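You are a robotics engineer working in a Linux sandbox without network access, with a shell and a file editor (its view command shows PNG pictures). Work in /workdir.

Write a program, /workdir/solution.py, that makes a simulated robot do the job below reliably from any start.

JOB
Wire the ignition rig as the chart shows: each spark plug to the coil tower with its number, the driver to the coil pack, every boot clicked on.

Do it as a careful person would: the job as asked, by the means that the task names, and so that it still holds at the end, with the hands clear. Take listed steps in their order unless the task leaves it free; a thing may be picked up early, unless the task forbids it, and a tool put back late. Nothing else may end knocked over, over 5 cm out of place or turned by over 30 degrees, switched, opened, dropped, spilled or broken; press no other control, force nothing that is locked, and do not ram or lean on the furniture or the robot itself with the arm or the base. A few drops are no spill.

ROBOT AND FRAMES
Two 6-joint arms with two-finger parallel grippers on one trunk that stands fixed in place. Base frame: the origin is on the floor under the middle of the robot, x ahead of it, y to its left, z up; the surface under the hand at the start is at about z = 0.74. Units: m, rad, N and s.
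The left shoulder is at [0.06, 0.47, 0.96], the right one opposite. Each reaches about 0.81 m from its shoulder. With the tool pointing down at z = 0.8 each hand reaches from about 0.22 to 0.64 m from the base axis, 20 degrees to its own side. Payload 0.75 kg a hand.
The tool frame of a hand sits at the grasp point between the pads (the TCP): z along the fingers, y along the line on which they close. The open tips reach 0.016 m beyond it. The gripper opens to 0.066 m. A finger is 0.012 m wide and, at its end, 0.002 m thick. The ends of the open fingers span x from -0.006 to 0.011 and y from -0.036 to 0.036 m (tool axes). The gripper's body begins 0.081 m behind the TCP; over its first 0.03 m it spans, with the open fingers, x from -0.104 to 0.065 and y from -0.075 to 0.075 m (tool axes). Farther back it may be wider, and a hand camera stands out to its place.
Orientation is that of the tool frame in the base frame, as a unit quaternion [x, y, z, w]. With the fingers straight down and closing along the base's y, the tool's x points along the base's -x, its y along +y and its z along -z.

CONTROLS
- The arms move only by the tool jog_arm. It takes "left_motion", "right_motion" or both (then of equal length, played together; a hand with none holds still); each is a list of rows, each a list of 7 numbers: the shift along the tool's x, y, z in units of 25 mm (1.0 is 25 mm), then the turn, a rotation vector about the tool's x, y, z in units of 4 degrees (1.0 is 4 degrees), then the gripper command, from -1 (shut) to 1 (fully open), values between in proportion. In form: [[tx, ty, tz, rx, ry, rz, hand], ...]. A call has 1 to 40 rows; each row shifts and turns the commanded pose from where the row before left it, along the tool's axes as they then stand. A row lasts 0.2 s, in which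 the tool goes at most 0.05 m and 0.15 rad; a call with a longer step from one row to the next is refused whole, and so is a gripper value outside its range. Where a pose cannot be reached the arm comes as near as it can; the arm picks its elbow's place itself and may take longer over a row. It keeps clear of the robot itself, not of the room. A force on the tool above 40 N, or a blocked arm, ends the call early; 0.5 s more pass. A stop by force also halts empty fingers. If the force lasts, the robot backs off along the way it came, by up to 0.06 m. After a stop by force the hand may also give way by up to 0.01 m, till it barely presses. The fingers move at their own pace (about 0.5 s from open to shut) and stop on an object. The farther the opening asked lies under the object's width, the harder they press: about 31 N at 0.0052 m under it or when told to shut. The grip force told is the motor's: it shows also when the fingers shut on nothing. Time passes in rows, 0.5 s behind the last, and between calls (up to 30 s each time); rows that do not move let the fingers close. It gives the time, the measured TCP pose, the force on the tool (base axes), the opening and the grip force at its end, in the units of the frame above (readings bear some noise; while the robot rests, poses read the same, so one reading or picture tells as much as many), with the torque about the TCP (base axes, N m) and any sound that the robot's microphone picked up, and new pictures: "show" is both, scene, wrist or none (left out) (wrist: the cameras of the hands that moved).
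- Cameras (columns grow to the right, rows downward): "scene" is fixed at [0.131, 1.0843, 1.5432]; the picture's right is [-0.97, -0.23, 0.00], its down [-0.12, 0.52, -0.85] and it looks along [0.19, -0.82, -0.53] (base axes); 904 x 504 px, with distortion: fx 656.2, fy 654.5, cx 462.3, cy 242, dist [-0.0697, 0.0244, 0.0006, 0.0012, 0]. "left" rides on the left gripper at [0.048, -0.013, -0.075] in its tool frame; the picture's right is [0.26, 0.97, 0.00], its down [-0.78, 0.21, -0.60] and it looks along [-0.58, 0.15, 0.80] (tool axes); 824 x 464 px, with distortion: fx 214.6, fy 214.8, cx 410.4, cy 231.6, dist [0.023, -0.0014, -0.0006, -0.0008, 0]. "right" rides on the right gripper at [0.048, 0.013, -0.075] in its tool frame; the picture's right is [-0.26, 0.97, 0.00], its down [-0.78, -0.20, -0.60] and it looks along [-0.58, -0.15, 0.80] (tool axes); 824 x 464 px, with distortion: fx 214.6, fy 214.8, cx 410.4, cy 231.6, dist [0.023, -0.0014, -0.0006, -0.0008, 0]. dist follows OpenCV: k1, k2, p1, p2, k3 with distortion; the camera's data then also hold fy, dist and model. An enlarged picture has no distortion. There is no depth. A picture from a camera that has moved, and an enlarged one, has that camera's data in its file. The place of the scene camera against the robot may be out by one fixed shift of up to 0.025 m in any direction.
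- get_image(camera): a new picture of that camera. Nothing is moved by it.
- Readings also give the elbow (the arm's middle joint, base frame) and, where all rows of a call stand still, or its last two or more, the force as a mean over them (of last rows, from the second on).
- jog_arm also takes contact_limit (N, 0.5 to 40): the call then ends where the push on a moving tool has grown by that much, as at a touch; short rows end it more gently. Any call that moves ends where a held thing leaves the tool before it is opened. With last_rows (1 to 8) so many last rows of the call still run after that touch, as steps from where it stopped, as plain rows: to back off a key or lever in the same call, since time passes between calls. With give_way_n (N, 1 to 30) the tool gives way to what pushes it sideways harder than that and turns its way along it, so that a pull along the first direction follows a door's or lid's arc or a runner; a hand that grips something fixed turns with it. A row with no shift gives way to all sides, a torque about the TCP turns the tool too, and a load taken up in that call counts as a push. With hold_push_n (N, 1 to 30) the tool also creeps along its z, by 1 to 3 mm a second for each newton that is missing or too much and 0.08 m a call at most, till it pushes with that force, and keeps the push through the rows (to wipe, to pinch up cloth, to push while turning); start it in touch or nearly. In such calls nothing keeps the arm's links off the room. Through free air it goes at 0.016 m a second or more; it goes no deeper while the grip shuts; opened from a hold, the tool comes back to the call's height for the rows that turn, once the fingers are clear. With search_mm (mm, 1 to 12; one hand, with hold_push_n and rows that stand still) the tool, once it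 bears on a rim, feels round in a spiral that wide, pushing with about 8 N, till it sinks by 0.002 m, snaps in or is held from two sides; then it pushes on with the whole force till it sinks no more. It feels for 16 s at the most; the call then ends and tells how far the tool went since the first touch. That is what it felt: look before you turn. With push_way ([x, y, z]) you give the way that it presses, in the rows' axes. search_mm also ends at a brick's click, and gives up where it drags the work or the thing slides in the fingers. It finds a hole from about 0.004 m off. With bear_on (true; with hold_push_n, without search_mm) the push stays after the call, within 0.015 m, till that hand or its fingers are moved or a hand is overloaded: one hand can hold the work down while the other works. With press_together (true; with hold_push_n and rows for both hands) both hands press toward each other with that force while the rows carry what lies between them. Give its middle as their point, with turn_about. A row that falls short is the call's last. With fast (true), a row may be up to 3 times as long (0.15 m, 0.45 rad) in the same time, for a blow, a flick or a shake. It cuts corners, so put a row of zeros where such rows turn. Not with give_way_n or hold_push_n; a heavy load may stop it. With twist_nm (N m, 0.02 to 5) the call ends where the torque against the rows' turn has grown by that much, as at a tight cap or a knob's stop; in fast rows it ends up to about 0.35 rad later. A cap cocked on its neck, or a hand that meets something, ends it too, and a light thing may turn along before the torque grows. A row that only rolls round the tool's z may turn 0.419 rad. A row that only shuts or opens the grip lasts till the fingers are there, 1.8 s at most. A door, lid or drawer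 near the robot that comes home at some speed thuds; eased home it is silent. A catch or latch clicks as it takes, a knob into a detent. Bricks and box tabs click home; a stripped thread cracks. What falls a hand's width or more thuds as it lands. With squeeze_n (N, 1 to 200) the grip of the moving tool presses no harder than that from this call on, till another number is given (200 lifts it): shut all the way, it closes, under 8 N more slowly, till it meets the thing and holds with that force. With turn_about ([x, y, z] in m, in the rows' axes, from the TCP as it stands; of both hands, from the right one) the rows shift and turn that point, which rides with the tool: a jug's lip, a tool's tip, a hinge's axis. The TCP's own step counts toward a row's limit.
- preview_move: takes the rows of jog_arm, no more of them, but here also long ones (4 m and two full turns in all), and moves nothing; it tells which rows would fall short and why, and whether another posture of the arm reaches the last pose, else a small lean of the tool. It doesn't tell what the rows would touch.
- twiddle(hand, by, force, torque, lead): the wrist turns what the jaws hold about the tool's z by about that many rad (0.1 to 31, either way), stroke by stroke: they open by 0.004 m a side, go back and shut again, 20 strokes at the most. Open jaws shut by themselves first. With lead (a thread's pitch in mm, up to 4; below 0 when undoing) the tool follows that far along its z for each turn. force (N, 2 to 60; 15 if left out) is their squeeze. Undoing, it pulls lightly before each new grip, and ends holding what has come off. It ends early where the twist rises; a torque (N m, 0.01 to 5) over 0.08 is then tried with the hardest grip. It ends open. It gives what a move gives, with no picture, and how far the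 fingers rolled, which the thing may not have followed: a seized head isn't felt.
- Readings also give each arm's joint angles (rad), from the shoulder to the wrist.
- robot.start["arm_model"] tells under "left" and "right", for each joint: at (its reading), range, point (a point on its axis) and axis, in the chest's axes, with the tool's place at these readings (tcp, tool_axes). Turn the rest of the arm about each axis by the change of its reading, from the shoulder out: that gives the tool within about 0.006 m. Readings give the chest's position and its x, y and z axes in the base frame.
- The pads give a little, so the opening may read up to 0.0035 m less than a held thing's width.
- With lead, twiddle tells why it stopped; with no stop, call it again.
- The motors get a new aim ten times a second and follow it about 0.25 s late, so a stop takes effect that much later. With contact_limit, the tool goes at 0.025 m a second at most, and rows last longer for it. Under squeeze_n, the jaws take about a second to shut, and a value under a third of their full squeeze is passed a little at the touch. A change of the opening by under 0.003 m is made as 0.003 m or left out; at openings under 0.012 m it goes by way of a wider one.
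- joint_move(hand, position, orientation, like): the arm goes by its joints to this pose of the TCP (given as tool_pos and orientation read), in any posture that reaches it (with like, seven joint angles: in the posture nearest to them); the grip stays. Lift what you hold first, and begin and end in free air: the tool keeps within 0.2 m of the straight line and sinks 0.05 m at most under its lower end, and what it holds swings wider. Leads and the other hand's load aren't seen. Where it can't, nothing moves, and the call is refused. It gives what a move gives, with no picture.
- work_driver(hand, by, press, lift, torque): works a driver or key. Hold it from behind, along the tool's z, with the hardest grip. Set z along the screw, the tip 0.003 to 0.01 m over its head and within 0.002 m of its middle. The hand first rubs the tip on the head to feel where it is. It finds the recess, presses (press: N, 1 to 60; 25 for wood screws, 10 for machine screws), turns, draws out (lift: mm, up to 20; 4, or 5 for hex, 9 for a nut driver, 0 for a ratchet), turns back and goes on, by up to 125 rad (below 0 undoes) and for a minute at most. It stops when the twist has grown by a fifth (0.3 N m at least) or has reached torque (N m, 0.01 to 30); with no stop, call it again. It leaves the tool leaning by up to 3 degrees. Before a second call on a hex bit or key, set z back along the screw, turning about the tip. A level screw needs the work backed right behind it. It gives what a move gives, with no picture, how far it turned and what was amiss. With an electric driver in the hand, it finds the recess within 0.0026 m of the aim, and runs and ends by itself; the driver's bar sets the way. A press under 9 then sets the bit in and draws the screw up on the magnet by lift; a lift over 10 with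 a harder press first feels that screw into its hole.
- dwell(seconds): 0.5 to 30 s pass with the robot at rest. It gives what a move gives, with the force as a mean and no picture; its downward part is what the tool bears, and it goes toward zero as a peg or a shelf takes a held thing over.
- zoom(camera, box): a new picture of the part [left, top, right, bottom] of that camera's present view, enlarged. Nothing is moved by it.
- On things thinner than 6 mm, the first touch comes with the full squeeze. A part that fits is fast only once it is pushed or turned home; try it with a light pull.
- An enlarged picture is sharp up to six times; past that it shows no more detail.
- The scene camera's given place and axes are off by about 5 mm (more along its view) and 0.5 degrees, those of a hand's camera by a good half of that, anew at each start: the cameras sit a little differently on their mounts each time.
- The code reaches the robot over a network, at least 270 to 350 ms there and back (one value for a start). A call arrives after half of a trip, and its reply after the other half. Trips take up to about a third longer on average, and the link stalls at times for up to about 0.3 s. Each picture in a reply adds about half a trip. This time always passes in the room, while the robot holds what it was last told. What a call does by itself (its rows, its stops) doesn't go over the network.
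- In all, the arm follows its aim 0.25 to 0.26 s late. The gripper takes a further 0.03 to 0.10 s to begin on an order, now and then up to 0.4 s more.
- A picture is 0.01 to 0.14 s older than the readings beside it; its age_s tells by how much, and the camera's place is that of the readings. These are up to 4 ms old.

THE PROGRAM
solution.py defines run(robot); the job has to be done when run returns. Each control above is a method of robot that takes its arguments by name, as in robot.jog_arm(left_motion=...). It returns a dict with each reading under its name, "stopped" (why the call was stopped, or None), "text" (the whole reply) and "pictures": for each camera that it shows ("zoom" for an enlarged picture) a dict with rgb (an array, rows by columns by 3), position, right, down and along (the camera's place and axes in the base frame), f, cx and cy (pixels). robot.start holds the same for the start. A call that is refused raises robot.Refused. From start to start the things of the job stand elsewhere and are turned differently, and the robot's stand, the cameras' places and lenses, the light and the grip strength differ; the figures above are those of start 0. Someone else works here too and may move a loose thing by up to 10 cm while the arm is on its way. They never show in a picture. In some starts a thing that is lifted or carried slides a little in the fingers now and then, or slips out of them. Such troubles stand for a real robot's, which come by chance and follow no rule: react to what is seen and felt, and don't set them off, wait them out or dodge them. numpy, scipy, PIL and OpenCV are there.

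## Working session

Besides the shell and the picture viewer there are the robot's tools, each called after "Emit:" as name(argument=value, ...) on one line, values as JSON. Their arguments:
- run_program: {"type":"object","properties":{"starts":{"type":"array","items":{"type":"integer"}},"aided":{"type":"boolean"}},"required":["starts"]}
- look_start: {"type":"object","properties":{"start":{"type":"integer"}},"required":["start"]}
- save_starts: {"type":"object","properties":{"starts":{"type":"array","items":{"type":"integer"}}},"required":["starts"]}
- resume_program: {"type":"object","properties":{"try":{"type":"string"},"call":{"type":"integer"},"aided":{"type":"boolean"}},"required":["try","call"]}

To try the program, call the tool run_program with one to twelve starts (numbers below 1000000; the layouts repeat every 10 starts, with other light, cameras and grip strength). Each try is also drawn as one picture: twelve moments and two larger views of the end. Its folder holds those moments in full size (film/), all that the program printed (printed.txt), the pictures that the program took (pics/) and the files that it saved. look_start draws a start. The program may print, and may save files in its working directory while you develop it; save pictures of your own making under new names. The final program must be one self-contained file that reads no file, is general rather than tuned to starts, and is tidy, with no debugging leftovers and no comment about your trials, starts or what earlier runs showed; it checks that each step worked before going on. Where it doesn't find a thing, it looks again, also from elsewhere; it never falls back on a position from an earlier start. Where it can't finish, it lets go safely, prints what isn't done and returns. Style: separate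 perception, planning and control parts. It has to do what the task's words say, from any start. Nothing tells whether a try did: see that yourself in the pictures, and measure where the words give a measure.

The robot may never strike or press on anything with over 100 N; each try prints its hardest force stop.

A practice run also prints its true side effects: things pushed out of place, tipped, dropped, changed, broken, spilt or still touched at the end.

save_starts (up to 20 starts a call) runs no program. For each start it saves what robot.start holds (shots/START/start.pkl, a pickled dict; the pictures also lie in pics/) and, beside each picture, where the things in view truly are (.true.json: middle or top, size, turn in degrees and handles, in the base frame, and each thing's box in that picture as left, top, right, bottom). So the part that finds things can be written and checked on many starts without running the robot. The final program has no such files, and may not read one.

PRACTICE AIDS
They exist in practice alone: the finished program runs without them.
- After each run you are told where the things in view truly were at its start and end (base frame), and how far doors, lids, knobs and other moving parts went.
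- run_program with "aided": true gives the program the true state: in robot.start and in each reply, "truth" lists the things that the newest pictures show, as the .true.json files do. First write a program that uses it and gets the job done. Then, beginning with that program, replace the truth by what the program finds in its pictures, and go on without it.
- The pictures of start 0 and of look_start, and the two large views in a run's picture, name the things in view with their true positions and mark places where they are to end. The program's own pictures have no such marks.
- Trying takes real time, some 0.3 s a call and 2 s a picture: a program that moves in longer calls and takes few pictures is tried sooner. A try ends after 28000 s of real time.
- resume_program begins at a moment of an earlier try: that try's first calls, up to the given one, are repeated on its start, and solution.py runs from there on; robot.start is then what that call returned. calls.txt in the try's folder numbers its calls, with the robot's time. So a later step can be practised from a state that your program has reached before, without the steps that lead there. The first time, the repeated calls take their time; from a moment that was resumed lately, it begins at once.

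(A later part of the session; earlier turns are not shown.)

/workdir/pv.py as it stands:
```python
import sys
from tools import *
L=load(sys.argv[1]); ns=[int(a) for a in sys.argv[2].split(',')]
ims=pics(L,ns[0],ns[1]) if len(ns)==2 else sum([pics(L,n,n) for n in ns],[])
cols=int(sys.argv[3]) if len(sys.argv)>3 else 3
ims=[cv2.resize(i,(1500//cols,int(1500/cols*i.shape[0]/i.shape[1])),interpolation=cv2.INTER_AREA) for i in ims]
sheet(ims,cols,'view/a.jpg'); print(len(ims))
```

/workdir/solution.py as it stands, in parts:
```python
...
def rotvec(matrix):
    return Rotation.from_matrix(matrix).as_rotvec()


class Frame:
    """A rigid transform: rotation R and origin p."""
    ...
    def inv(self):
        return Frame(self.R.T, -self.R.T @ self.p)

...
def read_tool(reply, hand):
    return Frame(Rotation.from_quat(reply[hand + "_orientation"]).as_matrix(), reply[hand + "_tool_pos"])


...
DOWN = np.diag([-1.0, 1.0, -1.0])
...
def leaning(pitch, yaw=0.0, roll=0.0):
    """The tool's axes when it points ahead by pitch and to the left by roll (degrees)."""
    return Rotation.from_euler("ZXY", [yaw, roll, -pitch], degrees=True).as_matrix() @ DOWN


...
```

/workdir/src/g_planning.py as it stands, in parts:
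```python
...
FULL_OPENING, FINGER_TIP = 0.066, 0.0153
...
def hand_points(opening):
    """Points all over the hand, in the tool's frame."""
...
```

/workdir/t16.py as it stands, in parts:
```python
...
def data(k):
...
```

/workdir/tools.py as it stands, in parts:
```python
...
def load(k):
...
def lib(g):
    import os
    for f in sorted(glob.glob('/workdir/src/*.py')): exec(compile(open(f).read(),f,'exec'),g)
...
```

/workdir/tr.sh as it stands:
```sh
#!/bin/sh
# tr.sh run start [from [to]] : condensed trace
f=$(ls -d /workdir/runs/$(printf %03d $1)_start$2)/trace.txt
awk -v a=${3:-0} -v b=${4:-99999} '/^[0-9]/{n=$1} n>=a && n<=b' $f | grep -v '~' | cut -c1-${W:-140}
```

```bash
cd /workdir && cat > t21.py <<'E'
from tools import *
import re,collections
C=collections.Counter()
for s in (20,22,23,24,25,26,27,28,29):
    for n,name,kw,r in load(f'10:{s}'):
        for k in r:
            C[k]+=1
            if 'reach' in k: h=k.split()[0]; print(s,n,h,r[h+'_tool_pos'],r[h+'_orientation'],r[h+'_grip_width'],r[k])
print({k:v for k,v in C.items() if v<3000})
E
python t21.py; ls runs/010_start20/film | head -20
```

```text
20 286 right [0.2333, -0.2686, 0.7703] [0.703, 0.661, -0.235, 0.118] 0.0257 row 3 (row 3: the arm would meet the robot's body; short by 0.003 m and 0.0 rad)
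20 317 right [0.2222, -0.3405, 0.7725] [0.694, 0.666, -0.244, 0.126] 0.026 row 5 (row 5: the arm would meet the robot's body; short by 0.003 m and 0.0 rad)
25 148 right [0.1984, -0.0354, 0.8511] [0.899, 0.381, -0.193, 0.097] 0.0257 row 2 (row 2: the arm would meet the robot's body; short by 0.011 m and 0.017 rad)
25 149 right [0.1937, -0.0386, 0.8497] [0.892, 0.385, -0.21, 0.111] 0.0256 row 16 (row 16: the arm would meet the robot's body; short by 0.004 m and 0.0 rad)
25 151 right [0.1913, -0.0394, 0.852] [0.884, 0.387, -0.231, 0.121] 0.0254 row 26 (row 26: the arm would meet the robot's body; short by 0.003 m and 0.0 rad)
25 152 right [0.1921, -0.0397, 0.8513] [0.882, 0.388, -0.235, 0.125] 0.0252 row 29 (row 29: the arm would meet the robot's body; short by 0.004 m and 0.0 rad)
25 153 right [0.1936, -0.0398, 0.8508] [0.879, 0.39, -0.24, 0.13] 0.025 row 31 (row 31: the arm would meet the robot's body; short by 0.003 m and 0.0 rad)
25 156 right [0.2033, -0.0281, 0.9292] [0.865, 0.395, -0.268, 0.154] 0.0 row 3 (row 3: joint 5 at its end (1 is at the shoulder); short by 0.019 m and 0.017 rad)
25 158 right [0.2033, -0.0276, 0.9296] [0.865, 0.393, -0.271, 0.152] 0.05 row 1 (row 1: joint 5 at its end (1 is at the shoulder); short by 0.029 m and 0.017 rad)
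25 162 right [0.2036, -0.0278, 0.9289] [0.865, 0.393, -0.272, 0.153] 0.05 row 1 (row 1: joint 5 at its end (1 is at the shoulder); short by 0.007 m and 0.052 rad)
25 305 right [0.2092, -0.0121, 0.835] [0.862, 0.454, -0.154, 0.167] 0.0257 row 4 (row 4: the arm would meet the robot's body; short by 0.009 m and 0.0 rad)
25 309 right [0.2138, -0.0209, 0.8072] [0.859, 0.444, -0.179, 0.182] 0.0256 row 14 (row 14: the arm would meet the robot's body; short by 0.003 m and 0.0 rad)
25 310 right [0.2143, -0.0218, 0.805] [0.857, 0.445, -0.183, 0.184] 0.0256 row 14 (row 14: the arm would meet the robot's body; short by 0.004 m and 0.0 rad)
25 315 right [0.2119, -0.0187, 0.9024] [0.838, 0.459, -0.207, 0.212] 0.022 row 3 (row 3: joint 5 at its end (1 is at the shoulder); short by 0.01 m and 0.0 rad)
25 316 right [0.2129, -0.0197, 0.906] [0.832, 0.471, -0.216, 0.199] 0.05 row 1 (row 1: joint 5 at its end (1 is at the shoulder); short by 0.01 m and 0.017 rad)
25 320 right [0.213, -0.0204, 0.9065] [0.832, 0.471, -0.216, 0.199] 0.05 row 1 (row 1: joint 5 at its end (1 is at the shoulder); short by 0.007 m and 0.087 rad)
25 339 right [0.2248, 0.0039, 0.7784] [-0.459, 0.888, -0.025, -0.032] 0.0248 row 4 (row 4: the arm would meet the robot's body; short by 0.003 m and 0.0 rad)
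{'arm_model': 9, "left joints allow a turn about the tool's z of": 1476, "right joints allow a turn about the tool's z of": 2150, 'taken': 9, '1.73 times; it has an f, cx and cy of its own': 1, '2.12 times; it has an f, cx and cy of its own': 9, '2.06 times; it has an f, cx and cy of its own': 40, '2.00 times; it has an f, cx and cy of its own': 34, '1.65 times; it has an f, cx and cy of its own': 10, '2.27 times; it has an f, cx and cy of its own': 3, '2.09 times; it has an f, cx and cy of its own': 25, '2.08 times; it has an f, cx and cy of its own': 30, '1.64 times; it has an f, cx and cy of its own': 5, '1.99 times; it has an f, cx and cy of its own': 29, '2.86 times; it has an f, cx and cy of its own': 11, '3.49 times; it has an f, cx and cy of its own': 3, 'left_mean force': 188, 'right_mean force': 188, '3.15 times; it has an f, cx and cy of its own': 9, '2.07 times; it has an f, cx and cy of its own': 27, '2.02 times; it has an f, cx and cy of its own': 21, '2.10 times; it has an f, cx and cy of its own': 11, '2.82 times; it has an f, cx and cy of its own': 14, '3.51 times; it has an f, cx and cy of its own': 1, '3.29 times; it has an f, cx and cy of its own': 2, '2.91 times; it has an f, cx and cy of its own': 7, 'heard': 62, '2.60 times; it has an f, cx and cy of its own': 4, '4.11 times; it has an f, cx and cy of its own': 1, '3.19 times; it has an f, cx and cy of its own': 2, '2.70 times; it has an f, cx and cy of its own': 5, '3.17 times; it has an f, cx and cy of its own': 12, '2.52 times; it has an f, cx and cy of its own': 3, '3.86 times; it has an f, cx and cy of its own': 2, '1.98 times; it has an f, cx and cy of its own': 20, '2.80 times; it has an f, cx and cy of its own': 16, '3.54 times; it has an f, cx and cy of its own': 2, '2.03 times; it has an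 f, cx and cy of its own': 42, '2.88 times; it has an f, cx and cy of its own': 10, '3.24 times; it has an f, cx and cy of its own': 3, '2.84 times; it has an f, cx and cy of its own': 8, '2.77 times; it has an f, cx and cy of its own': 7, '3.90 times; it has an f, cx and cy of its own': 10, '3.09 times; it has an f, cx and cy of its own': 10, '3.01 times; it has an f, cx and cy of its own': 11, '2.64 times; it has an f, cx and cy of its own': 5, '2.01 times; it has an f, cx and cy of its own': 23, '3.52 times; it has an f, cx and cy of its own': 4, '2.11 times; it has an f, cx and cy of its own': 16, '2.87 times; it has an f, cx and cy of its own': 5, 'right hand out of reach, approached as far as the arm can': 17, '2.63 times; it has an f, cx and cy of its own': 2, '3.13 times; it has an f, cx and cy of its own': 4, '3.20 times; it has an f, cx and cy of its own': 3, '3.48 times; it has an f, cx and cy of its own': 1, 'stopped in row 3 (right hand)': 1, '2.04 times; it has an f, cx and cy of its own': 23, '1.97 times; it has an f, cx and cy of its own': 34, '2.05 times; it has an f, cx and cy of its own': 33, '2.78 times; it has an f, cx and cy of its own': 9, '3.39 times; it has an f, cx and cy of its own': 6, '2.89 times; it has an f, cx and cy of its own': 8, '3.47 times; it has an f, cx and cy of its own': 4, '3.11 times; it has an f, cx and cy of its own': 6, '2.79 times; it has an f, cx and cy of its own': 4, '3.05 times; it has an f, cx and cy of its own': 10, '3.97 times; it has an f, cx and cy of its own': 2, '2.50 times; it has an f, cx and cy of its own': 4, '2.25 times; it has an f, cx and cy of its own': 5, '2.47 times; it has an f, cx and cy of its own': 3, '3.55 times; it has an f, cx and cy of its own': 1, '2.49 times; it has an f, cx and cy of its own':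 3, '3.57 times; it has an f, cx and cy of its own': 3, '2.93 times; it has an f, cx and cy of its own': 12, '2.95 times; it has an f, cx and cy of its own': 13, '3.96 times; it has an f, cx and cy of its own': 3, '2.58 times; it has an f, cx and cy of its own': 3, '3.93 times; it has an f, cx and cy of its own': 6, '2.92 times; it has an f, cx and cy of its own': 21, '3.03 times; it has an f, cx and cy of its own': 26, '2.85 times; it has an f, cx and cy of its own': 6, '3.30 times; it has an f, cx and cy of its own': 6, '2.99 times; it has an f, cx and cy of its own': 3, '2.97 times; it has an f, cx and cy of its own': 15, '2.75 times; it has an f, cx and cy of its own': 7, '3.77 times; it has an f, cx and cy of its own': 3, '2.62 times; it has an f, cx and cy of its own': 2, '3.84 times; it has an f, cx and cy of its own': 4, '3.34 times; it has an f, cx and cy of its own': 3, '3.37 times; it has an f, cx and cy of its own': 4, '3.07 times; it has an f, cx and cy of its own': 6, '2.61 times; it has an f, cx and cy of its own': 3, '2.81 times; it has an f, cx and cy of its own': 5, '3.25 times; it has an f, cx and cy of its own': 3, '2.90 times; it has an f, cx and cy of its own': 6, '3.87 times; it has an f, cx and cy of its own': 6, '3.74 times; it has an f, cx and cy of its own': 6, '3.79 times; it has an f, cx and cy of its own': 1, '3.23 times; it has an f, cx and cy of its own': 1, '2.67 times; it has an f, cx and cy of its own': 6, '3.66 times; it has an f, cx and cy of its own': 2, '3.32 times; it has an f, cx and cy of its own': 6, '3.85 times; it has an f, cx and cy of its own': 4, '2.26 times; it has an f, cx and cy of its own': 2, '1.68 times; it has an f, cx and cy of its own': 1, '2.24 times; it has an f, cx and cy of its own': 1, '3.00 times; it has an f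, cx and cy of its own': 5, '2.74 times; it has an f, cx and cy of its own': 6, '3.94 times; it has an f, cx and cy of its own': 1, '2.94 times; it has an f, cx and cy of its own': 5, '2.39 times; it has an f, cx and cy of its own': 2, '3.08 times; it has an f, cx and cy of its own': 1, '2.69 times; it has an f, cx and cy of its own': 5, '2.72 times; it has an f, cx and cy of its own': 7, '3.78 times; it has an f, cx and cy of its own': 1, '2.98 times; it has an f, cx and cy of its own': 4, '2.43 times; it has an f, cx and cy of its own': 1, '1.95 times; it has an f, cx and cy of its own': 4, '1.96 times; it has an f, cx and cy of its own': 10, '3.42 times; it has an f, cx and cy of its own': 7, '3.82 times; it has an f, cx and cy of its own': 1, '3.80 times; it has an f, cx and cy of its own': 2, '1.94 times; it has an f, cx and cy of its own': 4, '2.96 times; it has an f, cx and cy of its own': 4, '3.28 times; it has an f, cx and cy of its own': 2, '2.38 times; it has an f, cx and cy of its own': 3, '3.63 times; it has an f, cx and cy of its own': 1, '3.36 times; it has an f, cx and cy of its own': 2, 'stops so far': 111, 'stopped in row 1 (right hand)': 1, '1.91 times; it has an f, cx and cy of its own': 1, '1.92 times; it has an f, cx and cy of its own': 1, '1.93 times; it has an f, cx and cy of its own': 1, '2.18 times; it has an f, cx and cy of its own': 5, '2.23 times; it has an f, cx and cy of its own': 2, '2.13 times; it has an f, cx and cy of its own': 3, '1.66 times; it has an f, cx and cy of its own': 1, '2.21 times; it has an f, cx and cy of its own': 2, '3.95 times; it has an f, cx and cy of its own': 1, '2.44 times; it has an f, cx and cy of its own': 2, '2.76 times; it has an f, cx and cy of its own': 6, '2.40 times; it has an f, cx and cy of its own': 1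, '4.40 times; it has an f, cx and cy of its own': 1, '3.88 times; it has an f, cx and cy of its own': 1, '4.55 times; it has an f, cx and cy of its own': 3, '2.46 times; it has an f, cx and cy of its own': 5, '4.09 times; it has an f, cx and cy of its own': 1, '2.73 times; it has an f, cx and cy of its own': 3, '4.51 times; it has an f, cx and cy of its own': 1, '4.58 times; it has an f, cx and cy of its own': 1, '3.89 times; it has an f, cx and cy of its own': 1, '4.56 times; it has an f, cx and cy of its own': 1, '3.92 times; it has an f, cx and cy of its own': 3, '4.08 times; it has an f, cx and cy of its own': 1, '4.50 times; it has an f, cx and cy of its own': 1, '1.86 times; it has an f, cx and cy of its own': 1, '2.28 times; it has an f, cx and cy of its own': 1, '3.44 times; it has an f, cx and cy of its own': 6, '2.68 times; it has an f, cx and cy of its own': 3, '2.57 times; it has an f, cx and cy of its own': 1, '3.83 times; it has an f, cx and cy of its own': 1, '2.66 times; it has an f, cx and cy of its own': 4, '2.48 times; it has an f, cx and cy of its own': 2, '2.45 times; it has an f, cx and cy of its own': 4, '4.07 times; it has an f, cx and cy of its own': 1, '3.18 times; it has an f, cx and cy of its own': 1, '4.25 times; it has an f, cx and cy of its own': 1, '2.36 times; it has an f, cx and cy of its own': 3, '3.91 times; it has an f, cx and cy of its own': 2, '2.15 times; it has an f, cx and cy of its own': 2, '3.43 times; it has an f, cx and cy of its own': 1, '4.34 times; it has an f, cx and cy of its own': 1, '2.42 times; it has an f, cx and cy of its own': 1, '4.68 times; it has an f, cx and cy of its own': 1, '4.96 times; it has an f, cx and cy of its own': 1, '4.63 times; it has an f, cx and cy of its own': 1, '2.17 times; it has an f, cx and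 cy of its own': 2, '1.74 times; it has an f, cx and cy of its own': 1, '2.65 times; it has an f, cx and cy of its own': 1, '2.51 times; it has an f, cx and cy of its own': 1, '3.98 times; it has an f, cx and cy of its own': 1, '2.54 times; it has an f, cx and cy of its own': 2, '2.56 times; it has an f, cx and cy of its own': 1, '2.31 times; it has an f, cx and cy of its own': 3, '3.81 times; it has an f, cx and cy of its own': 1, '2.16 times; it has an f, cx and cy of its own': 1, '4.06 times; it has an f, cx and cy of its own': 1, '3.68 times; it has an f, cx and cy of its own': 2, '3.22 times; it has an f, cx and cy of its own': 1, '4.03 times; it has an f, cx and cy of its own': 1, '3.16 times; it has an f, cx and cy of its own': 1, '2.83 times; it has an f, cx and cy of its own': 2, '3.72 times; it has an f, cx and cy of its own': 1, '3.27 times; it has an f, cx and cy of its own': 1, '3.33 times; it has an f, cx and cy of its own': 5, '4.00 times; it has an f, cx and cy of its own': 1, '4.02 times; it has an f, cx and cy of its own': 1, '3.31 times; it has an f, cx and cy of its own': 2, '4.10 times; it has an f, cx and cy of its own': 1, '2.22 times; it has an f, cx and cy of its own': 1, '1.63 times; it has an f, cx and cy of its own': 1, '2.30 times; it has an f, cx and cy of its own': 2, '3.69 times; it has an f, cx and cy of its own': 1, '3.21 times; it has an f, cx and cy of its own': 1, '3.04 times; it has an f, cx and cy of its own': 1, '3.60 times; it has an f, cx and cy of its own': 1, '3.65 times; it has an f, cx and cy of its own': 1, '3.46 times; it has an f, cx and cy of its own': 1, '3.71 times; it has an f, cx and cy of its own': 1}
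00_0s.png
01_24s.png
02_66s.png
03_92s.png
04_137s.png
05_172s.png
06_245s.png
07_306s.png
08_422s.png
09_524s.png
10_682s.png
11_719s.png
```

View /workdir/start0/pics/000_scene.png

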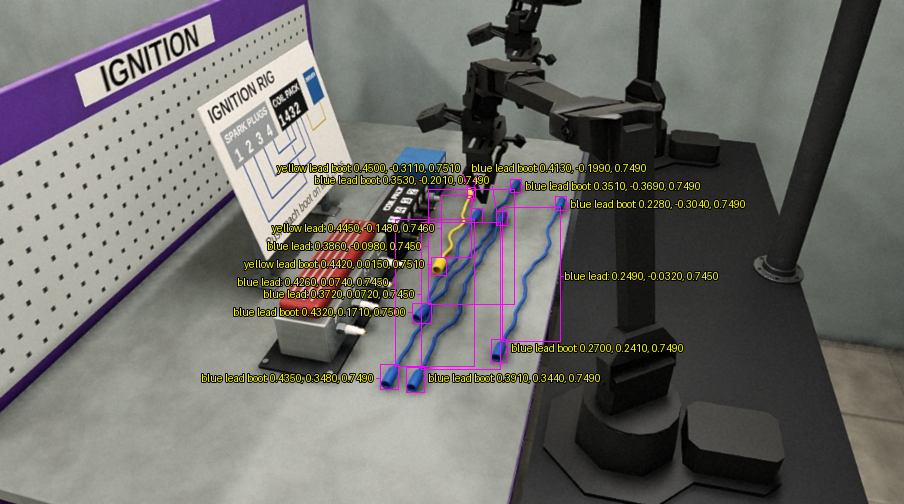

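```bash
cd /workdir
cat > exp11.py <<'E'

def run(robot):
    import pickle
    out=[]
    def rows(frames):
        moves=[a.inv()@b for a,b in zip(frames,frames[1:])]
        return [np.r_[m.p/0.025,np.degrees(rotvec(m.R))/4,-0.2].tolist() for m in moves]
    now=read_tool(robot.start,'right'); home=Frame(DOWN,(0.42,-0.3,0.95))
    r=robot.joint_move(hand='left',position=[0.35,0.5,1.0],orientation=[0,1,0,0]); print(r['text'])
    r=robot.joint_move(hand='right',position=home.p.tolist(),orientation=[0,1,0,0]); print(r['text'])
    first=True
    for o in [(0,-90,0),(0,0,0),(0,90,0),(30,-90,0),(30,-90,-25),(30,-90,25),(30,0,0),(-30,0,0),(30,-135,0),(0,-90,-40),(30,90,0)]:
        for y in (0.1,0.0,-0.1,-0.15,-0.2,-0.25,-0.3,-0.4,-0.47,-0.55,-0.65):
            for z in (0.74,0.76,0.78,0.81,0.86,0.95):
                R=leaning(*o)
                fr=[home,Frame(R,(0.42,y,0.92))]+[Frame(R,(x,y,z)) for x in np.linspace(0.42,0.12,31)]
                try: r=robot.preview_move(right_motion=rows(fr)); t=r['text']
                except robot.Refused as e: t='REF '+str(e)
                if first: print(t,r.keys()); first=False
                out.append((o,y,z,t))
    pickle.dump(out,open('prev.pkl','wb'))
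    print(robot.preview_move(right_motion=rows([home,home]))['text'])
E
cat src/*.py exp11.py > solution.py
```

```text
(no output)
```

Emit:
run_program(starts=[20], aided=true)

```text
start 20: the program ran to its end; ended at 241 s after 729 calls; force stops 0; side effects: none; picture: runs/011_start20/film.png
truly, at the start (base frame, m): blue lead middle [0.249, -0.032, 0.745]; blue lead boot middle [0.27, 0.241, 0.749], turned -4.0 degrees; blue lead boot middle [0.228, -0.304, 0.749], turned 175.0 degrees; blue lead middle [0.386, -0.098, 0.745]; blue lead boot middle [0.432, 0.171, 0.75], turned 176.0 degrees; blue lead boot middle [0.351, -0.369, 0.749], turned -6.0 degrees; blue lead middle [0.372, 0.072, 0.745]; blue lead boot middle [0.391, 0.344, 0.749], turned -4.0 degrees; blue lead boot middle [0.353, -0.201, 0.749], turned 176.0 degrees; blue lead middle [0.426, 0.074, 0.745]; blue lead boot middle [0.435, 0.348, 0.749], turned -2.0 degrees; blue lead boot middle [0.413, -0.199, 0.749], turned 171.0 degrees; yellow lead middle [0.445, -0.148, 0.746]; yellow lead boot middle [0.442, 0.015, 0.751], turned -179.0 degrees; yellow lead boot middle [0.45, -0.311, 0.751], turned -179.0 degrees
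truly, at the end (base frame, m): blue lead middle [0.249, -0.032, 0.745]; blue lead boot middle [0.27, 0.241, 0.749], turned -4.0 degrees; blue lead boot middle [0.228, -0.304, 0.749], turned 175.0 degrees; blue lead middle [0.386, -0.098, 0.745]; blue lead boot middle [0.432, 0.171, 0.75], turned 176.0 degrees; blue lead boot middle [0.351, -0.369, 0.749], turned -6.0 degrees; blue lead middle [0.372, 0.072, 0.745]; blue lead boot middle [0.391, 0.344, 0.749], turned -4.0 degrees; blue lead boot middle [0.353, -0.201, 0.749], turned 176.0 degrees; blue lead middle [0.426, 0.074, 0.745]; blue lead boot middle [0.435, 0.348, 0.749], turned -2.0 degrees; blue lead boot middle [0.413, -0.199, 0.749], turned 171.0 degrees; yellow lead middle [0.445, -0.148, 0.746]; yellow lead boot middle [0.442, 0.015, 0.751], turned -179.0 degrees; yellow lead boot middle [0.45, -0.311, 0.751], turned -179.0 degrees
time_s: 2.2
left_tool_pos: [0.3519, 0.4986, 0.9926]
left_orientation: [0.0, 1.0, -0.002, -0.015]
left_wrist_force: [11.7, 0.8, 3.4]
left_torque: [-0.13, 0.27, 0.04]
left_grip_width: 0.066
left_gripper_force: 0.0
left_joint angles: [-0.098, -0.169, 0.0, 1.988, 0.002, 1.354, -0.099]
left_elbow: [0.0681, 0.4711, 1.266]
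right_tool_pos: [0.3583, -0.2158, 1.0638]
right_orientation: [-0.001, 1.0, -0.003, -0.004]
right_wrist_force: [-0.3, -0.6, -1.0]
right_torque: [-0.04, -0.04, -0.03]
right_grip_width: 0.066
right_gripper_force: 0.1
right_joint angles: [0.705, 0.119, 0.0, 1.41, 0.002, 1.625, 0.703]
right_elbow: [0.132, -0.4088, 1.2511]
chest position: [0.0001, 0.0001, 0.96]
chest axes: [[1.0, 0.0001, 0.0], [-0.0001, 1.0, 0.0], [0.0, 0.0, 1.0]]
time_s: 3.7
left_tool_pos: [0.3515, 0.4989, 0.9923]
left_orientation: [0.0, 1.0, -0.002, -0.015]
left_wrist_force: [10.8, 0.6, 3.0]
left_torque: [-0.06, 0.3, 0.02]
left_grip_width: 0.066
left_gripper_force: 0.0
left_joint angles: [-0.099, -0.169, 0.0, 1.99, 0.002, 1.353, -0.101]
left_elbow: [0.0681, 0.4711, 1.266]
right_tool_pos: [0.419, -0.2987, 0.9499]
right_orientation: [0.001, 1.0, 0.0, -0.004]
right_wrist_force: [1.1, 0.0, 5.0]
right_torque: [-0.03, 0.24, -0.03]
right_grip_width: 0.066
right_gripper_force: 0.1
right_joint angles: [0.443, 0.187, 0.0, 1.703, 0.003, 1.258, 0.443]
right_elbow: [0.163, -0.421, 1.244]
chest position: [0.0001, 0.0001, 0.96]
chest axes: [[1.0, 0.0, 0.0], [0.0, 1.0, 0.0], [0.0, 0.0, 1.0]]
right hand would fall short: row 1, 2, 3, 4, 5, 6, 7, 8, 9, 10, 11, 12, 13, 14, 15, 16, 17, 18, 19, 20, 21, 22, 23, 24, 25, 26, 27, 28, 29, 30, 31, 32 (row 1: the arm is stretched; short by 0.11 m and 0.419 rad; no clear posture reaches the last pose from here) dict_keys(['stopped', 'text', 'right hand would fall short', 'truth', 'pictures'])
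every row is in reach
```

```bash
cd /workdir && cat > t22.py <<'E'
import pickle,re,numpy as np
D=pickle.load(open('runs/011_start20/prev.pkl','rb')); T={}
for o,y,z,t in D:
    m=re.search(r'short: row ([\d, ]+)\((.*)',t)
    if not m: v='  -- '
    else:
        bad={int(a) for a in m[1].replace(',',' ').split()}; good=[k for k in range(2,33) if k not in bad]
        why=m[2]; c='b' if 'body' in why else 'j'+why.split('joint ')[1][0] if 'joint' in why else 's' if 'stretch' in why else '?'
        v=f'{(42-(max(good)-2)) if good else 99:3d}{c:2s}'
    T.setdefault(o,{}).setdefault(z,[]).append(v)
print('      0.1  0.0  -.1  -.15 -.2  -.25 -.3  -.4  -.47 -.55 -.65')
for o in T:
    print(o)
    for z in T[o]: print(z,''.join(T[o][z]))
E
python t22.py
```

```text
      0.1  0.0  -.1  -.15 -.2  -.25 -.3  -.4  -.47 -.55 -.65
(0, -90, 0)
0.74  99s  25s  25b  25b  25b  25b  25b  25b  25b  25b  18b 
0.76  99s  25s  25b  25b  25b  25b  25b  25b  25b  25b  17b 
0.78  24s  24s  24b  24b  24b  24b  24b  24b  25b  24b   -- 
0.81  23s  23s  23b  23b  23b  23b  23b  23b  24b  23b   -- 
0.86  12s  12s   --   --   --   --   --  21b  22b  21b   -- 
0.95  12s  12s   --   --   --   --   --   --  16b   --   -- 
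(0, 0, 0)
0.74  99s  24s  24b  25b  24b  24b  24b  25b  25b  24b  21b 
0.76  24s  24s  24b  24b  24b  24b  24b  24b  24b  24b  21b 
0.78  21s  21s  21b  21b  21b  21b  21b  21b  24b  23b  21b 
0.81  20s  20s  20b  20b  20b  20b  20b  20b  22b  21b  20b 
0.86  12s  12s   --   --   --   --   --  18b  19b  19b   -- 
0.95  12s  12s   --   --   --   --   --   --  13b   --   -- 
(0, 90, 0)
0.74  99s  25s  25b  25b  25b  25b  25b  25b  25b  25b  20b 
0.76  99s  25s  25b  25b  25b  25b  25b  25b  25b  25b  18b 
0.78  24s  24s  24b  24b  24b  24b  24b  24b  25b  24b  17b 
0.81  23s  23s  23b  23b  23b  23b  23b  23b  24b  23b  14b 
0.86  12s  12s   --   --   --   --   --  21b  22b  21b   -- 
0.95  12s  12s   --   --   --   --   --  13b  16b   --   -- 
(30, -90, 0)
0.74  99s  99s  25b  25b  25b  25b  25b  25b  25b  25b  25b 
0.76  99s  99s  25b  25b  25b  25b  25b  25b  25b  25b  25b 
0.78  99s  24s  25b  25b  25b  25b  25b  25b  25b  25b  25b 
0.81  99s  24s  24b  24b  24b  24b  24b  24b  24b  25b  13b 
0.86  99s  12s   --   --   --   --   --  20b  22b  23b   -- 
0.95  99s  12s  12j5  --   --   --   --   --  17b  16b   -- 
(30, -90, -25)
0.74  99s  99j5 23j5 23j5 23b  23b  23b  23b  23b  23b  23b 
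0.76  99s  99j5 22j5 22j5 22b  22b  22b  22b  22b  22b  22b 
0.78  99s  99j5 22j5 22j5 22b  22b  22b  22b  22b  22b  22b 
0.81  99s  99j5 22j5 22j5 22b  22b  22b  22b  22b  22b  16b 
0.86  99s  16j5 16j5 16j5 16b  16b  16b  20b  21b  20b   -- 
0.95  99s  99j5 12j5 12j5 12j5  --   --   --  16b  13b   -- 
(30, -90, 25)
0.74  99s  99j2 36j6 39j6 41j6 99j6 99j6 99j6 99j6 99j6 99j6
0.76  99s  99j2 35j6 38j6 40j6 42j6 99j6 99j6 99j6 99j6 99j6
0.78  99s  29j2 34j6 37j6 39j6 40j6 42j6 99j6 99j6 99j6 99j6
0.81  99s  27j2 33j6 35j6 37j6 38j6 39j6 40j6 40j6 39j6 39j6
0.86  99s  23j2 30j6 32j6 33j6 33j6 33j6 31j6 26b  26b  14b 
0.95  99s  17j2 24j6 25j6 26j6 25j6 24j6 20j6 20b  20b   -- 
(30, 0, 0)
0.74  28s  28b  28b  28b  28b  28b  28b  33j6 28b  33j6 25b 
0.76  28s  28b  28b  28b  28b  28b  28b  29j6 28b  29j6 25b 
0.78  28s  28b  28b  28b  28b  28b  28b  28b  28b  28b  23b 
0.81  22s  22b  22b  22b  22b  22b  22b  25b  27b  26b  22b 
0.86  12s   --   --   --   --   --   --  21b  25b  24b   -- 
0.95  12s   --   --   --   --   --   --  17b  17b  16b   -- 
(-30, 0, 0)
0.74  99s  19s  19b  19b  19b  19b  19b  19b  19b  19b  18b 
0.76  99s  19s  19b  19b  19b  19b  19b  19b  19b  19b  19b 
0.78  99s  20s  20b  20b  20b  20b  20b  20b  20b  20b  19b 
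0.81  99s  20s  20b  20b  20b  20b  20b  20b  20b  20b  19b 
0.86  12s  12s   --   --   --   --   --  19b  19b  19b   -- 
0.95  99s  12s  12s   --   --   --   --  13b  13b   --   -- 
(30, -135, 0)
0.74  99s  99j5 99j5 99j6 39j6 33j6 28j6 22b  22b  22b  22b 
0.76  99s  99j5 99j5 99j6 39j6 33j6 28j6 22b  22b  22b  22b 
0.78  99s  99j5 99j5 99j6 38j6 33j6 28j6 22b  22b  22b  22b 
0.81  99s  99j5 99j5 99j6 38j6 33j6 28j6 22b  22b  22b  20b 
0.86  99s  99j5 99j5 99j6 38j6 33j6 27j6 17b  21b  20b   -- 
0.95  99s  99j5 99j5 99j5 38j6 33j6 27j6 16j6 15b  14b   -- 
(0, -90, -40)
0.74  99j5 21j5 21j5 21b  21b  21b  21b  21b  21b  21b  13b 
0.76  99j5 22j5 22j5 22b  22b  22b  22b  22b  22b  22b  13b 
0.78  99j5 22j5 22j5 22b  22b  22b  22b  22b  22b  22b  13b 
0.81  99j5 22j5 22j5 22b  22b  22b  22b  22b  22b  22b   -- 
0.86  99j5 17j5 17j5 17b  17b  17b  17b  19b  21b  20b   -- 
0.95  99j5 12j5 12j5 12j5  --   --   --   --  13b   --   -- 
(30, 90, 0)
0.74  25b  25b  25b  25b  25b  25b  25b  25b  25b  25b   -- 
0.76  25b  25b  25b  25b  25b  25b  25b  25b  25b  25b   -- 
0.78  25b  25b  25b  25b  25b  25b  25b  25b  25b  25b   -- 
0.81  24b  24b  24b  24b  24b  24b  24b  24b  25b  24b   -- 
0.86   --   --   --   --   --   --  14b  22b  23b  20b   -- 
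0.95  12j2  --   --   --   --   --   --  15b  17b   --   -- 
```

```bash
cd /workdir && cat > t23.py <<'E'
from tools import *
lib(globals()); import re
D=pickle.load(open('runs/011_start20/prev.pkl','rb')); data=[]
for o,y,z,t in D:
    m=re.search(r'short: row ([\d, ]+)\((.*)',t)
    if not m: data.append((o,y,z,.115)); continue
    bad={int(a) for a in m[1].replace(',',' ').split()}; good=[k for k in range(2,33) if k not in bad]
    if 'body' in m[2] and good: data.append((o,y,z,(42-(max(good)-2))/100-.005))
P=hand_points(FULL_OPENING)
def thr(o,y,z,x0,z0):
    W=P@leaning(*o).T+(0,y,z); W=W[(W[:,2]<z0)]
    return max((x0-W[:,0]).max(initial=0),.115)
mid=[d for d in data if -.31<d[1]<-.05]
best=min(((np.mean([abs(thr(*d[:3],x0,z0)-d[3]) for d in mid]),x0,z0) for x0 in np.arange(.16,.19,.002) for z0 in np.arange(.82,.86,.002))); print(best)
for d in data:
    e=thr(*d[:3],*best[1:])-d[3]
    if abs(e)>.0075 and d[1] in(-.25,-.47): print(d,round(e,3))
E
python t23.py; ./tr.sh 10 28 | tail -5; ./tr.sh 10 24 | grep -v 'choose_grip\|^     ' | sed -n '12,90p'
```

```text
(np.float64(0.002479537119221925), np.float64(0.17200000000000001), np.float64(0.834))
((0, -90, 0), -0.47, 0.78, 0.245) -0.013
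((0, -90, 0), -0.47, 0.81, 0.235) -0.012
((0, -90, 0), -0.47, 0.86, 0.215) -0.1
((0, -90, 0), -0.47, 0.95, 0.155) -0.04
((0, 0, 0), -0.47, 0.78, 0.235) -0.034
((0, 0, 0), -0.47, 0.81, 0.215) -0.022
((0, 0, 0), -0.47, 0.86, 0.185) -0.07
((0, 0, 0), -0.47, 0.95, 0.125) -0.01
((0, 90, 0), -0.47, 0.78, 0.245) -0.013
((0, 90, 0), -0.47, 0.81, 0.235) -0.012
((0, 90, 0), -0.47, 0.86, 0.215) -0.1
((0, 90, 0), -0.47, 0.95, 0.155) -0.04
((30, -90, 0), -0.47, 0.86, 0.215) -0.1
((30, -90, 0), -0.47, 0.95, 0.165) -0.05
((30, -90, -25), -0.25, 0.74, 0.225) -0.008
((30, -90, -25), -0.47, 0.74, 0.225) -0.008
((30, -90, -25), -0.47, 0.86, 0.205) -0.056
((30, -90, -25), -0.47, 0.95, 0.155) -0.04
((30, -90, 25), -0.47, 0.86, 0.255) -0.053
((30, -90, 25), -0.47, 0.95, 0.195) -0.08
((30, 0, 0), -0.47, 0.81, 0.265) -0.047
((30, 0, 0), -0.47, 0.86, 0.245) -0.13
((30, 0, 0), -0.47, 0.95, 0.165) -0.05
((-30, 0, 0), -0.25, 0.74, 0.185) 0.01
((-30, 0, 0), -0.25, 0.78, 0.195) -0.009
((-30, 0, 0), -0.25, 0.81, 0.195) -0.009
((-30, 0, 0), -0.47, 0.74, 0.185) 0.01
((-30, 0, 0), -0.47, 0.78, 0.195) -0.009
((-30, 0, 0), -0.47, 0.81, 0.195) -0.009
((-30, 0, 0), -0.47, 0.86, 0.185) -0.07
((-30, 0, 0), -0.47, 0.95, 0.125) -0.01
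((30, -135, 0), -0.47, 0.86, 0.205) -0.09
((30, -135, 0), -0.47, 0.95, 0.145) -0.03
((0, -90, -40), -0.25, 0.86, 0.165) -0.008
((0, -90, -40), -0.47, 0.86, 0.205) -0.048
((0, -90, -40), -0.47, 0.95, 0.125) -0.01
((30, 90, 0), -0.47, 0.81, 0.245) -0.014
((30, 90, 0), -0.47, 0.86, 0.225) -0.11
((30, 90, 0), -0.47, 0.95, 0.165) -0.05
18  sight_rig -> True [ 0.5  0.   0.2 -0.3  2.3 -0. ] 7
20  sight_rig -> True [-0.3  0.  -0.5  0.9 -0.9  0.2] 8
22  sight_rig -> True [ 0.2 -0.4 -0.1  1.3 -0.2 -0.4] 9
24  sight_rig -> True [ 0.4  0.3  0.3  0.9  2.7 -0.7] 10
26  sight_rig -> True [-0.4  0.1 -0.2  0.1 -2.9 -1. ] 11
28  sight_rig -> True [-0.5  0.1 -0.2 -0.6 -2.6 -0.1] 11
29  begin_plug_lead [[0 4] [1 7] [2 6] [3 5]]
35   survey -> 
35   take left <b [-157.3  446.5  -40.8] [-14  56   0] 0.92>
35    grasp left <b [-157.3  446.5  -40.8] [-14  56   0] 0.92> .. [] 0.0220
37     look_at_boot -> [<b [-158.4  443.8  -41.4] [-14  55  -1] 0.97> ]
40     look_at_boot -> [<b [-158.5  443.7  -41.2] [-14  55  -1] 1.00> ]
45    grasp -> True
46    feel_and_see_held -> True <b [-18.5   0.8  21.7] [-50   1  28] 0.75> w=0.0174
46   take_other_end left
50    survey -> 
55    survey -> 
55    follower [<b [ -52.2 -415.5  -40.8] [  6 -57   0] 0.98> <b [-226.9 -338.6  -40.8] [  1 -57   0] 0.95> <b [-146.7 -310.1  -40.8] [  5 -
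55    follower -> <b [-19.2 -93.3 -40.8] [ 12 -56   0] 1.00>
55    take right <b [-19.2 -93.3 -40.8] [ 12 -56   0] 1.00>
55     grasp right <b [-19.2 -93.3 -40.8] [ 12 -56   0] 1.00> .. [] 0.0220
55     grasp -> False
55     grasp right <b [-19.2 -93.3 -40.8] [ 12 -56   0] 1.00> .. [] 0.0220
57      look_at_boot -> [<b [-18.5 -94.6 -42.1] [ 14 -56   0] 0.94> ]
60      look_at_boot -> [<b [-19.3 -95.  -41.9] [ 14 -56   1] 1.00> ]
64     grasp -> True
64     lay_down right left
70     lay_down -> <b [-111.3 -188.5  -40.8] [ -4 -57   0] 1.00>
70     grasp right <b [-111.3 -188.5  -40.8] [ -4 -57   0] 1.00> .. [] 0.0350
72      look_at_boot -> [<b [-111.1 -193.3  -41.2] [ -8 -57  -3] 0.91> ]
75      look_at_boot -> [<b [-110.8 -193.3  -41.5] [ -9 -57  -3] 0.95> ]
79     grasp -> True
80     feel_and_see_held -> True <b [-15.7   0.4  17.7] [-53  -1  22] 0.85> w=0.0177
80   next_pair -> [3 5]
80   carry 3 5
83   seat left 3
83    seating_roll -> 0
85    feel_and_see_held -> True <b [-18.7   0.9  21.5] [-50   1  28] 0.72> w=0.0174
89    sight_rig -> True [ -0.5  -0.1  -1.7   4.5 -10.4  -1.8] 11
90    feel_and_see_held -> True <b [-18.7   0.9  21.5] [-50   1  28] 0.66> w=0.0174
113     HEARD snap
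114    PUSH 3 click steps 18 depth 15.5 push 18 reading 36 off 1.1 q [ 0.7  0.7  1.4 -0.5  0.7  1. ]
117    see_post left 3
118     sight_rig -> True [-0.1 -0.3 -0.8  2.2 -4.7  2.4] 11
119    see_post -> <b [ 15.3 100.    0.6] [57  0  0] 0.98>
121  finish_lead 5 3
121   seat right 5
121    seating_roll -> 20
123    feel_and_see_held -> True <b [-15.4   0.5  17.1] [-52  -1  23] 0.77> w=0.0177
127    sight_rig -> True [ 0.  -0.2 -0.1  6.8 -8.1 -0.5] 11
128    feel_and_see_held -> True <b [-15.5   0.5  17.2] [-52  -1  23] 0.72> w=0.0177
155     HEARD snap
156    PUSH 5 click steps 22 depth 14.2 push 23 reading 39 off 1.3 q [ 0.8  1.   0.8 -0.1  0.8  0.9]
159    see_post right 5
160     sight_rig -> True [ 0.3 -0.3  0.3 -0.1 -5.2 -0.7] 11
161    see_post -> <b [ 12.  -42.2   1.1] [57 -3 -4] 0.81>
161    grasp right <b [ 12.  -42.2   1.1] [57 -3 -4] 0.81> .. []
164     look_at_boot -> [<b [ 12.5 -42.1   1.1] [57 -3 -4] 0.73> ]
169    grasp -> True
169    feel_and_see_held -> False <b [-14.3   0.   18.4] [-50   0  29] 0.73> w=0.0
169    FAILED the boot slipped in the right hand
169  recover
172   feel_and_see_held -> False <b [-14.3   0.   18.4] [-50   0  29] 0.73> w=0.0
176  finish_lead 5 3
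182   survey -> 
182   check_post 5
184    see_post right 5
185     sight_rig -> True [ 0.  -0.2 -0.   1.3 -1.6  0.5] 12
186    see_post -> <b [ 12.8 -41.5   1.8] [57  6  4] 1.00>
186    grasp right <b [ 12.8 -41.5   1.8] [57  6  4] 1.00> .. []
189     look_at_boot -> [<b [ 12.7 -41.6   1.4] [57  6  4] 0.75> ]
193     send -> BIGLAG right [-60.7 -16.3  -1.3 -36.5 -25.6   6.8] [ 0.9  1.   1.  -0.4  0.6  1. ] [-10.   -3.6  -4. ]
194    grasp -> True
194    feel_and_see_held -> False <b [-14.3   0.   18.4] [-50   0  29] 0.75> w=0.0
194    FAILED the boot slipped in the right hand
194  recover
197   feel_and_see_held -> False <b [-14.3   0.   18.4] [-50   0  29] 0.75> w=0.0
201  finish_lead 5 3
207   survey -> 
207   check_post 3
209    see_post left 3
210     sight_rig -> True [-0.2 -0.  -0.2 -1.6 -1.3 -1.1] 13
211    see_post -> <b [ 15.2 100.    1. ] [57 -2  0] 1.00>
213   check_post 5
```

```bash
cd /workdir && awk '/^[0-9]/{n=$1} n>=134 && n<=170' runs/010_start24/trace.txt | cut -c1-150; cat > t24.py <<'E'
from tools import *
L=load('10:24')
for n,name,kw,r in L:
    if 156<=n<=170:
        if name=='jog_arm': print(n,{k:len(v) for k,v in kw.items()},r['right_tool_pos'],r['right_joint angles'],r['right_wrist_force'],r['right_grip_width'])
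        else: print(n,[t for t in r['truth'] if 'boot' in str(t) and abs(t['middle'][1])<.01])
E
python t24.py; python pv.py 10:24 160,161,164,185,186,189 3
```

```text
135    send -> ~ [ 5.8 -0.3  0. ] [ 0.1 -0.2] [-17.9 -16.3   2. ] [ -7.   -3.1   8.   -0.3 -13.8  -3.1] 3.1 None
136    send -> ~ [6.6 0.2 0.6] [ 0.3 -0.2] [-11.6  -9.    2.9] [ -9.1  -1.7   3.8 -10.5 -13.7   4.6] 4.8 None
137    send -> ~ [6.9 0.4 0.5] [ 0.3 -0.1] [-18.3 -13.8   2.4] [-12.4   0.   -2.2 -15.7 -13.5   7.8] 6.0 None
138    send -> ~ [8.1 0.7 0.5] [0.1 0. ] [-24.1 -19.    1.6] [-15.5  -3.1   0.9 -17.4 -16.4   6.5] 7.2 None
139    send -> ~ [ 9.1  0.6 -0.1] [0.1 0.3] [-15.   -7.3   2.1] [-19.9  -1.8  -8.5 -13.5  -8.7   1.2] 6.2 None
140    send -> ~ [10.2  0.9 -0.6] [-0.1  0.2] [-29.9 -23.1   2.2] [-24.4  -5.6  -5.8 -12.1 -12.8  -3.9] 7.3 None
141    send -> ~ [10.3  0.8 -0.6] [0.1 0.2] [-15.8  -6.    6.8] [-29.2   3.8   1.7 -12.  -11.7  -4.1] 7.9 None
142    send -> ~ [10.5  0.9 -0.6] [0.2 0.1] [-29.8 -19.5   5.2] [-32.6   1.3   3.1 -16.5 -16.2  -1.3] 9.6 None
143    send -> ~ [10.9  0.8 -0.4] [0.4 0.2] [-19.3  -7.5   8.5] [-36.1   5.5   6.6 -18.  -16.2   2.2] 10.4 None
144    send -> ~ [11.2  1.  -0.5] [0.4 0.2] [-33.2 -20.    6.8] [-40.3   3.2   7.2 -18.9 -19.9   3.7] 11.7 None
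145    send -> ~ [10.8  0.3 -0.3] [ 0.3 -0.1] [-8.5 -7.   0.8] [-44.4   7.9  13.8 -20.4 -28.    4.4] 13.6 None
146    send -> ~ [10.9  0.4 -0.4] [ 0.3 -0. ] [0.1 4.  3.5] [-47.9   6.3  13.7 -23.3 -32.2   7.5] 15.2 None
147    send -> ~ [11.1  0.5 -0.4] [ 0.3 -0.1] [-12.4  -8.2   4. ] [-50.9   3.9  15.1 -28.5 -37.1  10.6] 17.1 None
148    send -> ~ [11.1  0.7 -0.6] [-0.2 -0.2] [-0.1  5.3  4.6] [-54.7   3.3  11.6 -31.8 -36.9   1.8] 18.1 None
149    send -> ~ [11.2  0.8 -0.8] [-0.2 -0.1] [-0.6  6.5  5.5] [-58.4   1.7   9.8 -34.3 -37.2  -1.1] 19.1 None
150    send -> ~ [11.3  0.9 -0.8] [ 0. -0.] [-15.1  -5.7   3.5] [-62.3   0.5   7.5 -36.5 -37.9  -0. ] 20.1 None
151    send -> ~ [12.9  0.6 -0.8] [0.2 0.5] [-9.8  0.2  2.6] [-65.6  -0.9   2.7 -31.6 -30.1  -1.1] 18.9 None
152    send -> ~ [12.7  0.7 -0.7] [0.6 0.2] [-24.6 -12.7  -1.1] [-69.7   0.2  -2.1 -37.6 -34.9   9.3] 20.8 None
153    send -> ~ [12.9  0.8 -0.8] [0.6 0.1] [-24.9 -12.2  -0.6] [-72.9  -1.5  -3.3 -41.7 -36.   14.1] 22.0 None
154    send -> ~ [13.4  0.9 -0.8] [0.3 0.1] [-15.4  -1.   -0.4] [-76.2  -2.1  -7.3 -45.1 -33.5  13. ] 22.6 None
155     HEARD snap
155    send -> ~ [14.2  0.8 -0.7] [0.3 0.3] [-10.3   3.   -1.6] [-79.4  -2.  -13.7 -46.4 -27.6  13.2] 22.5 None
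156    send -> ~ [13.3 -0.1 -0.4] [ 0.5 -0.2] [ -1.9 -14.5  -5.5] [ -1.8 -15.2  15.5  -2.2 -23.4   4.6] 4.0 None
156    PUSH 5 click steps 22 depth 14.2 push 23 reading 39 off 1.3 q [ 0.8  1.   0.8 -0.1  0.8  0.9]
159    see_post right 5
160     sight_rig -> True [ 0.3 -0.3  0.3 -0.1 -5.2 -0.7] 11
161    see_post -> <b [ 12.  -42.2   1.1] [57 -3 -4] 0.81>
161    grasp right <b [ 12.  -42.2   1.1] [57 -3 -4] 0.81> .. []
161     choose_grip -> [G(30,22,0.0,16,0) 1.0264]
164     look_at_boot -> [<b [ 12.5 -42.1   1.1] [57 -3 -4] 0.73> ]
169    grasp -> True
169    feel_and_see_held -> False <b [-14.3   0.   18.4] [-50   0  29] 0.73> w=0.0
169    FAILED the boot slipped in the right hand
169  recover
156 {'right_motion': 2} [0.5389, -0.0116, 0.7966] [0.785, 1.028, 0.0, 0.843, -0.103, 0.813, 0.876] [-1.7, -14.5, -5.5] 0.0177
157 {'right_motion': 1} [0.5383, -0.0118, 0.7969] [0.785, 1.028, 0.0, 0.84, -0.099, 0.82, 0.873] [0.2, -13.3, -6.8] 0.0177
158 {'right_motion': 3} [0.5381, -0.0117, 0.7965] [0.787, 1.03, 0.0, 0.838, -0.099, 0.822, 0.871] [-0.6, -0.8, -1.3] 0.0276
159 {'right_motion': 6} [0.5031, -0.0071, 0.833] [0.826, 0.885, 0.0, 0.991, -0.082, 0.827, 0.873] [16.8, 18.7, -2.6] 0.0276
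6Traceback (most recent call last):
  File "/workdir/t24.py", line 6, in <module>
    else: print(n,[t for t in r['truth'] if 'boot' in str(t) and abs(t['middle'][1])<.01])
                                                                     ~^^^^^^^^^^
KeyError: 'middle'
```

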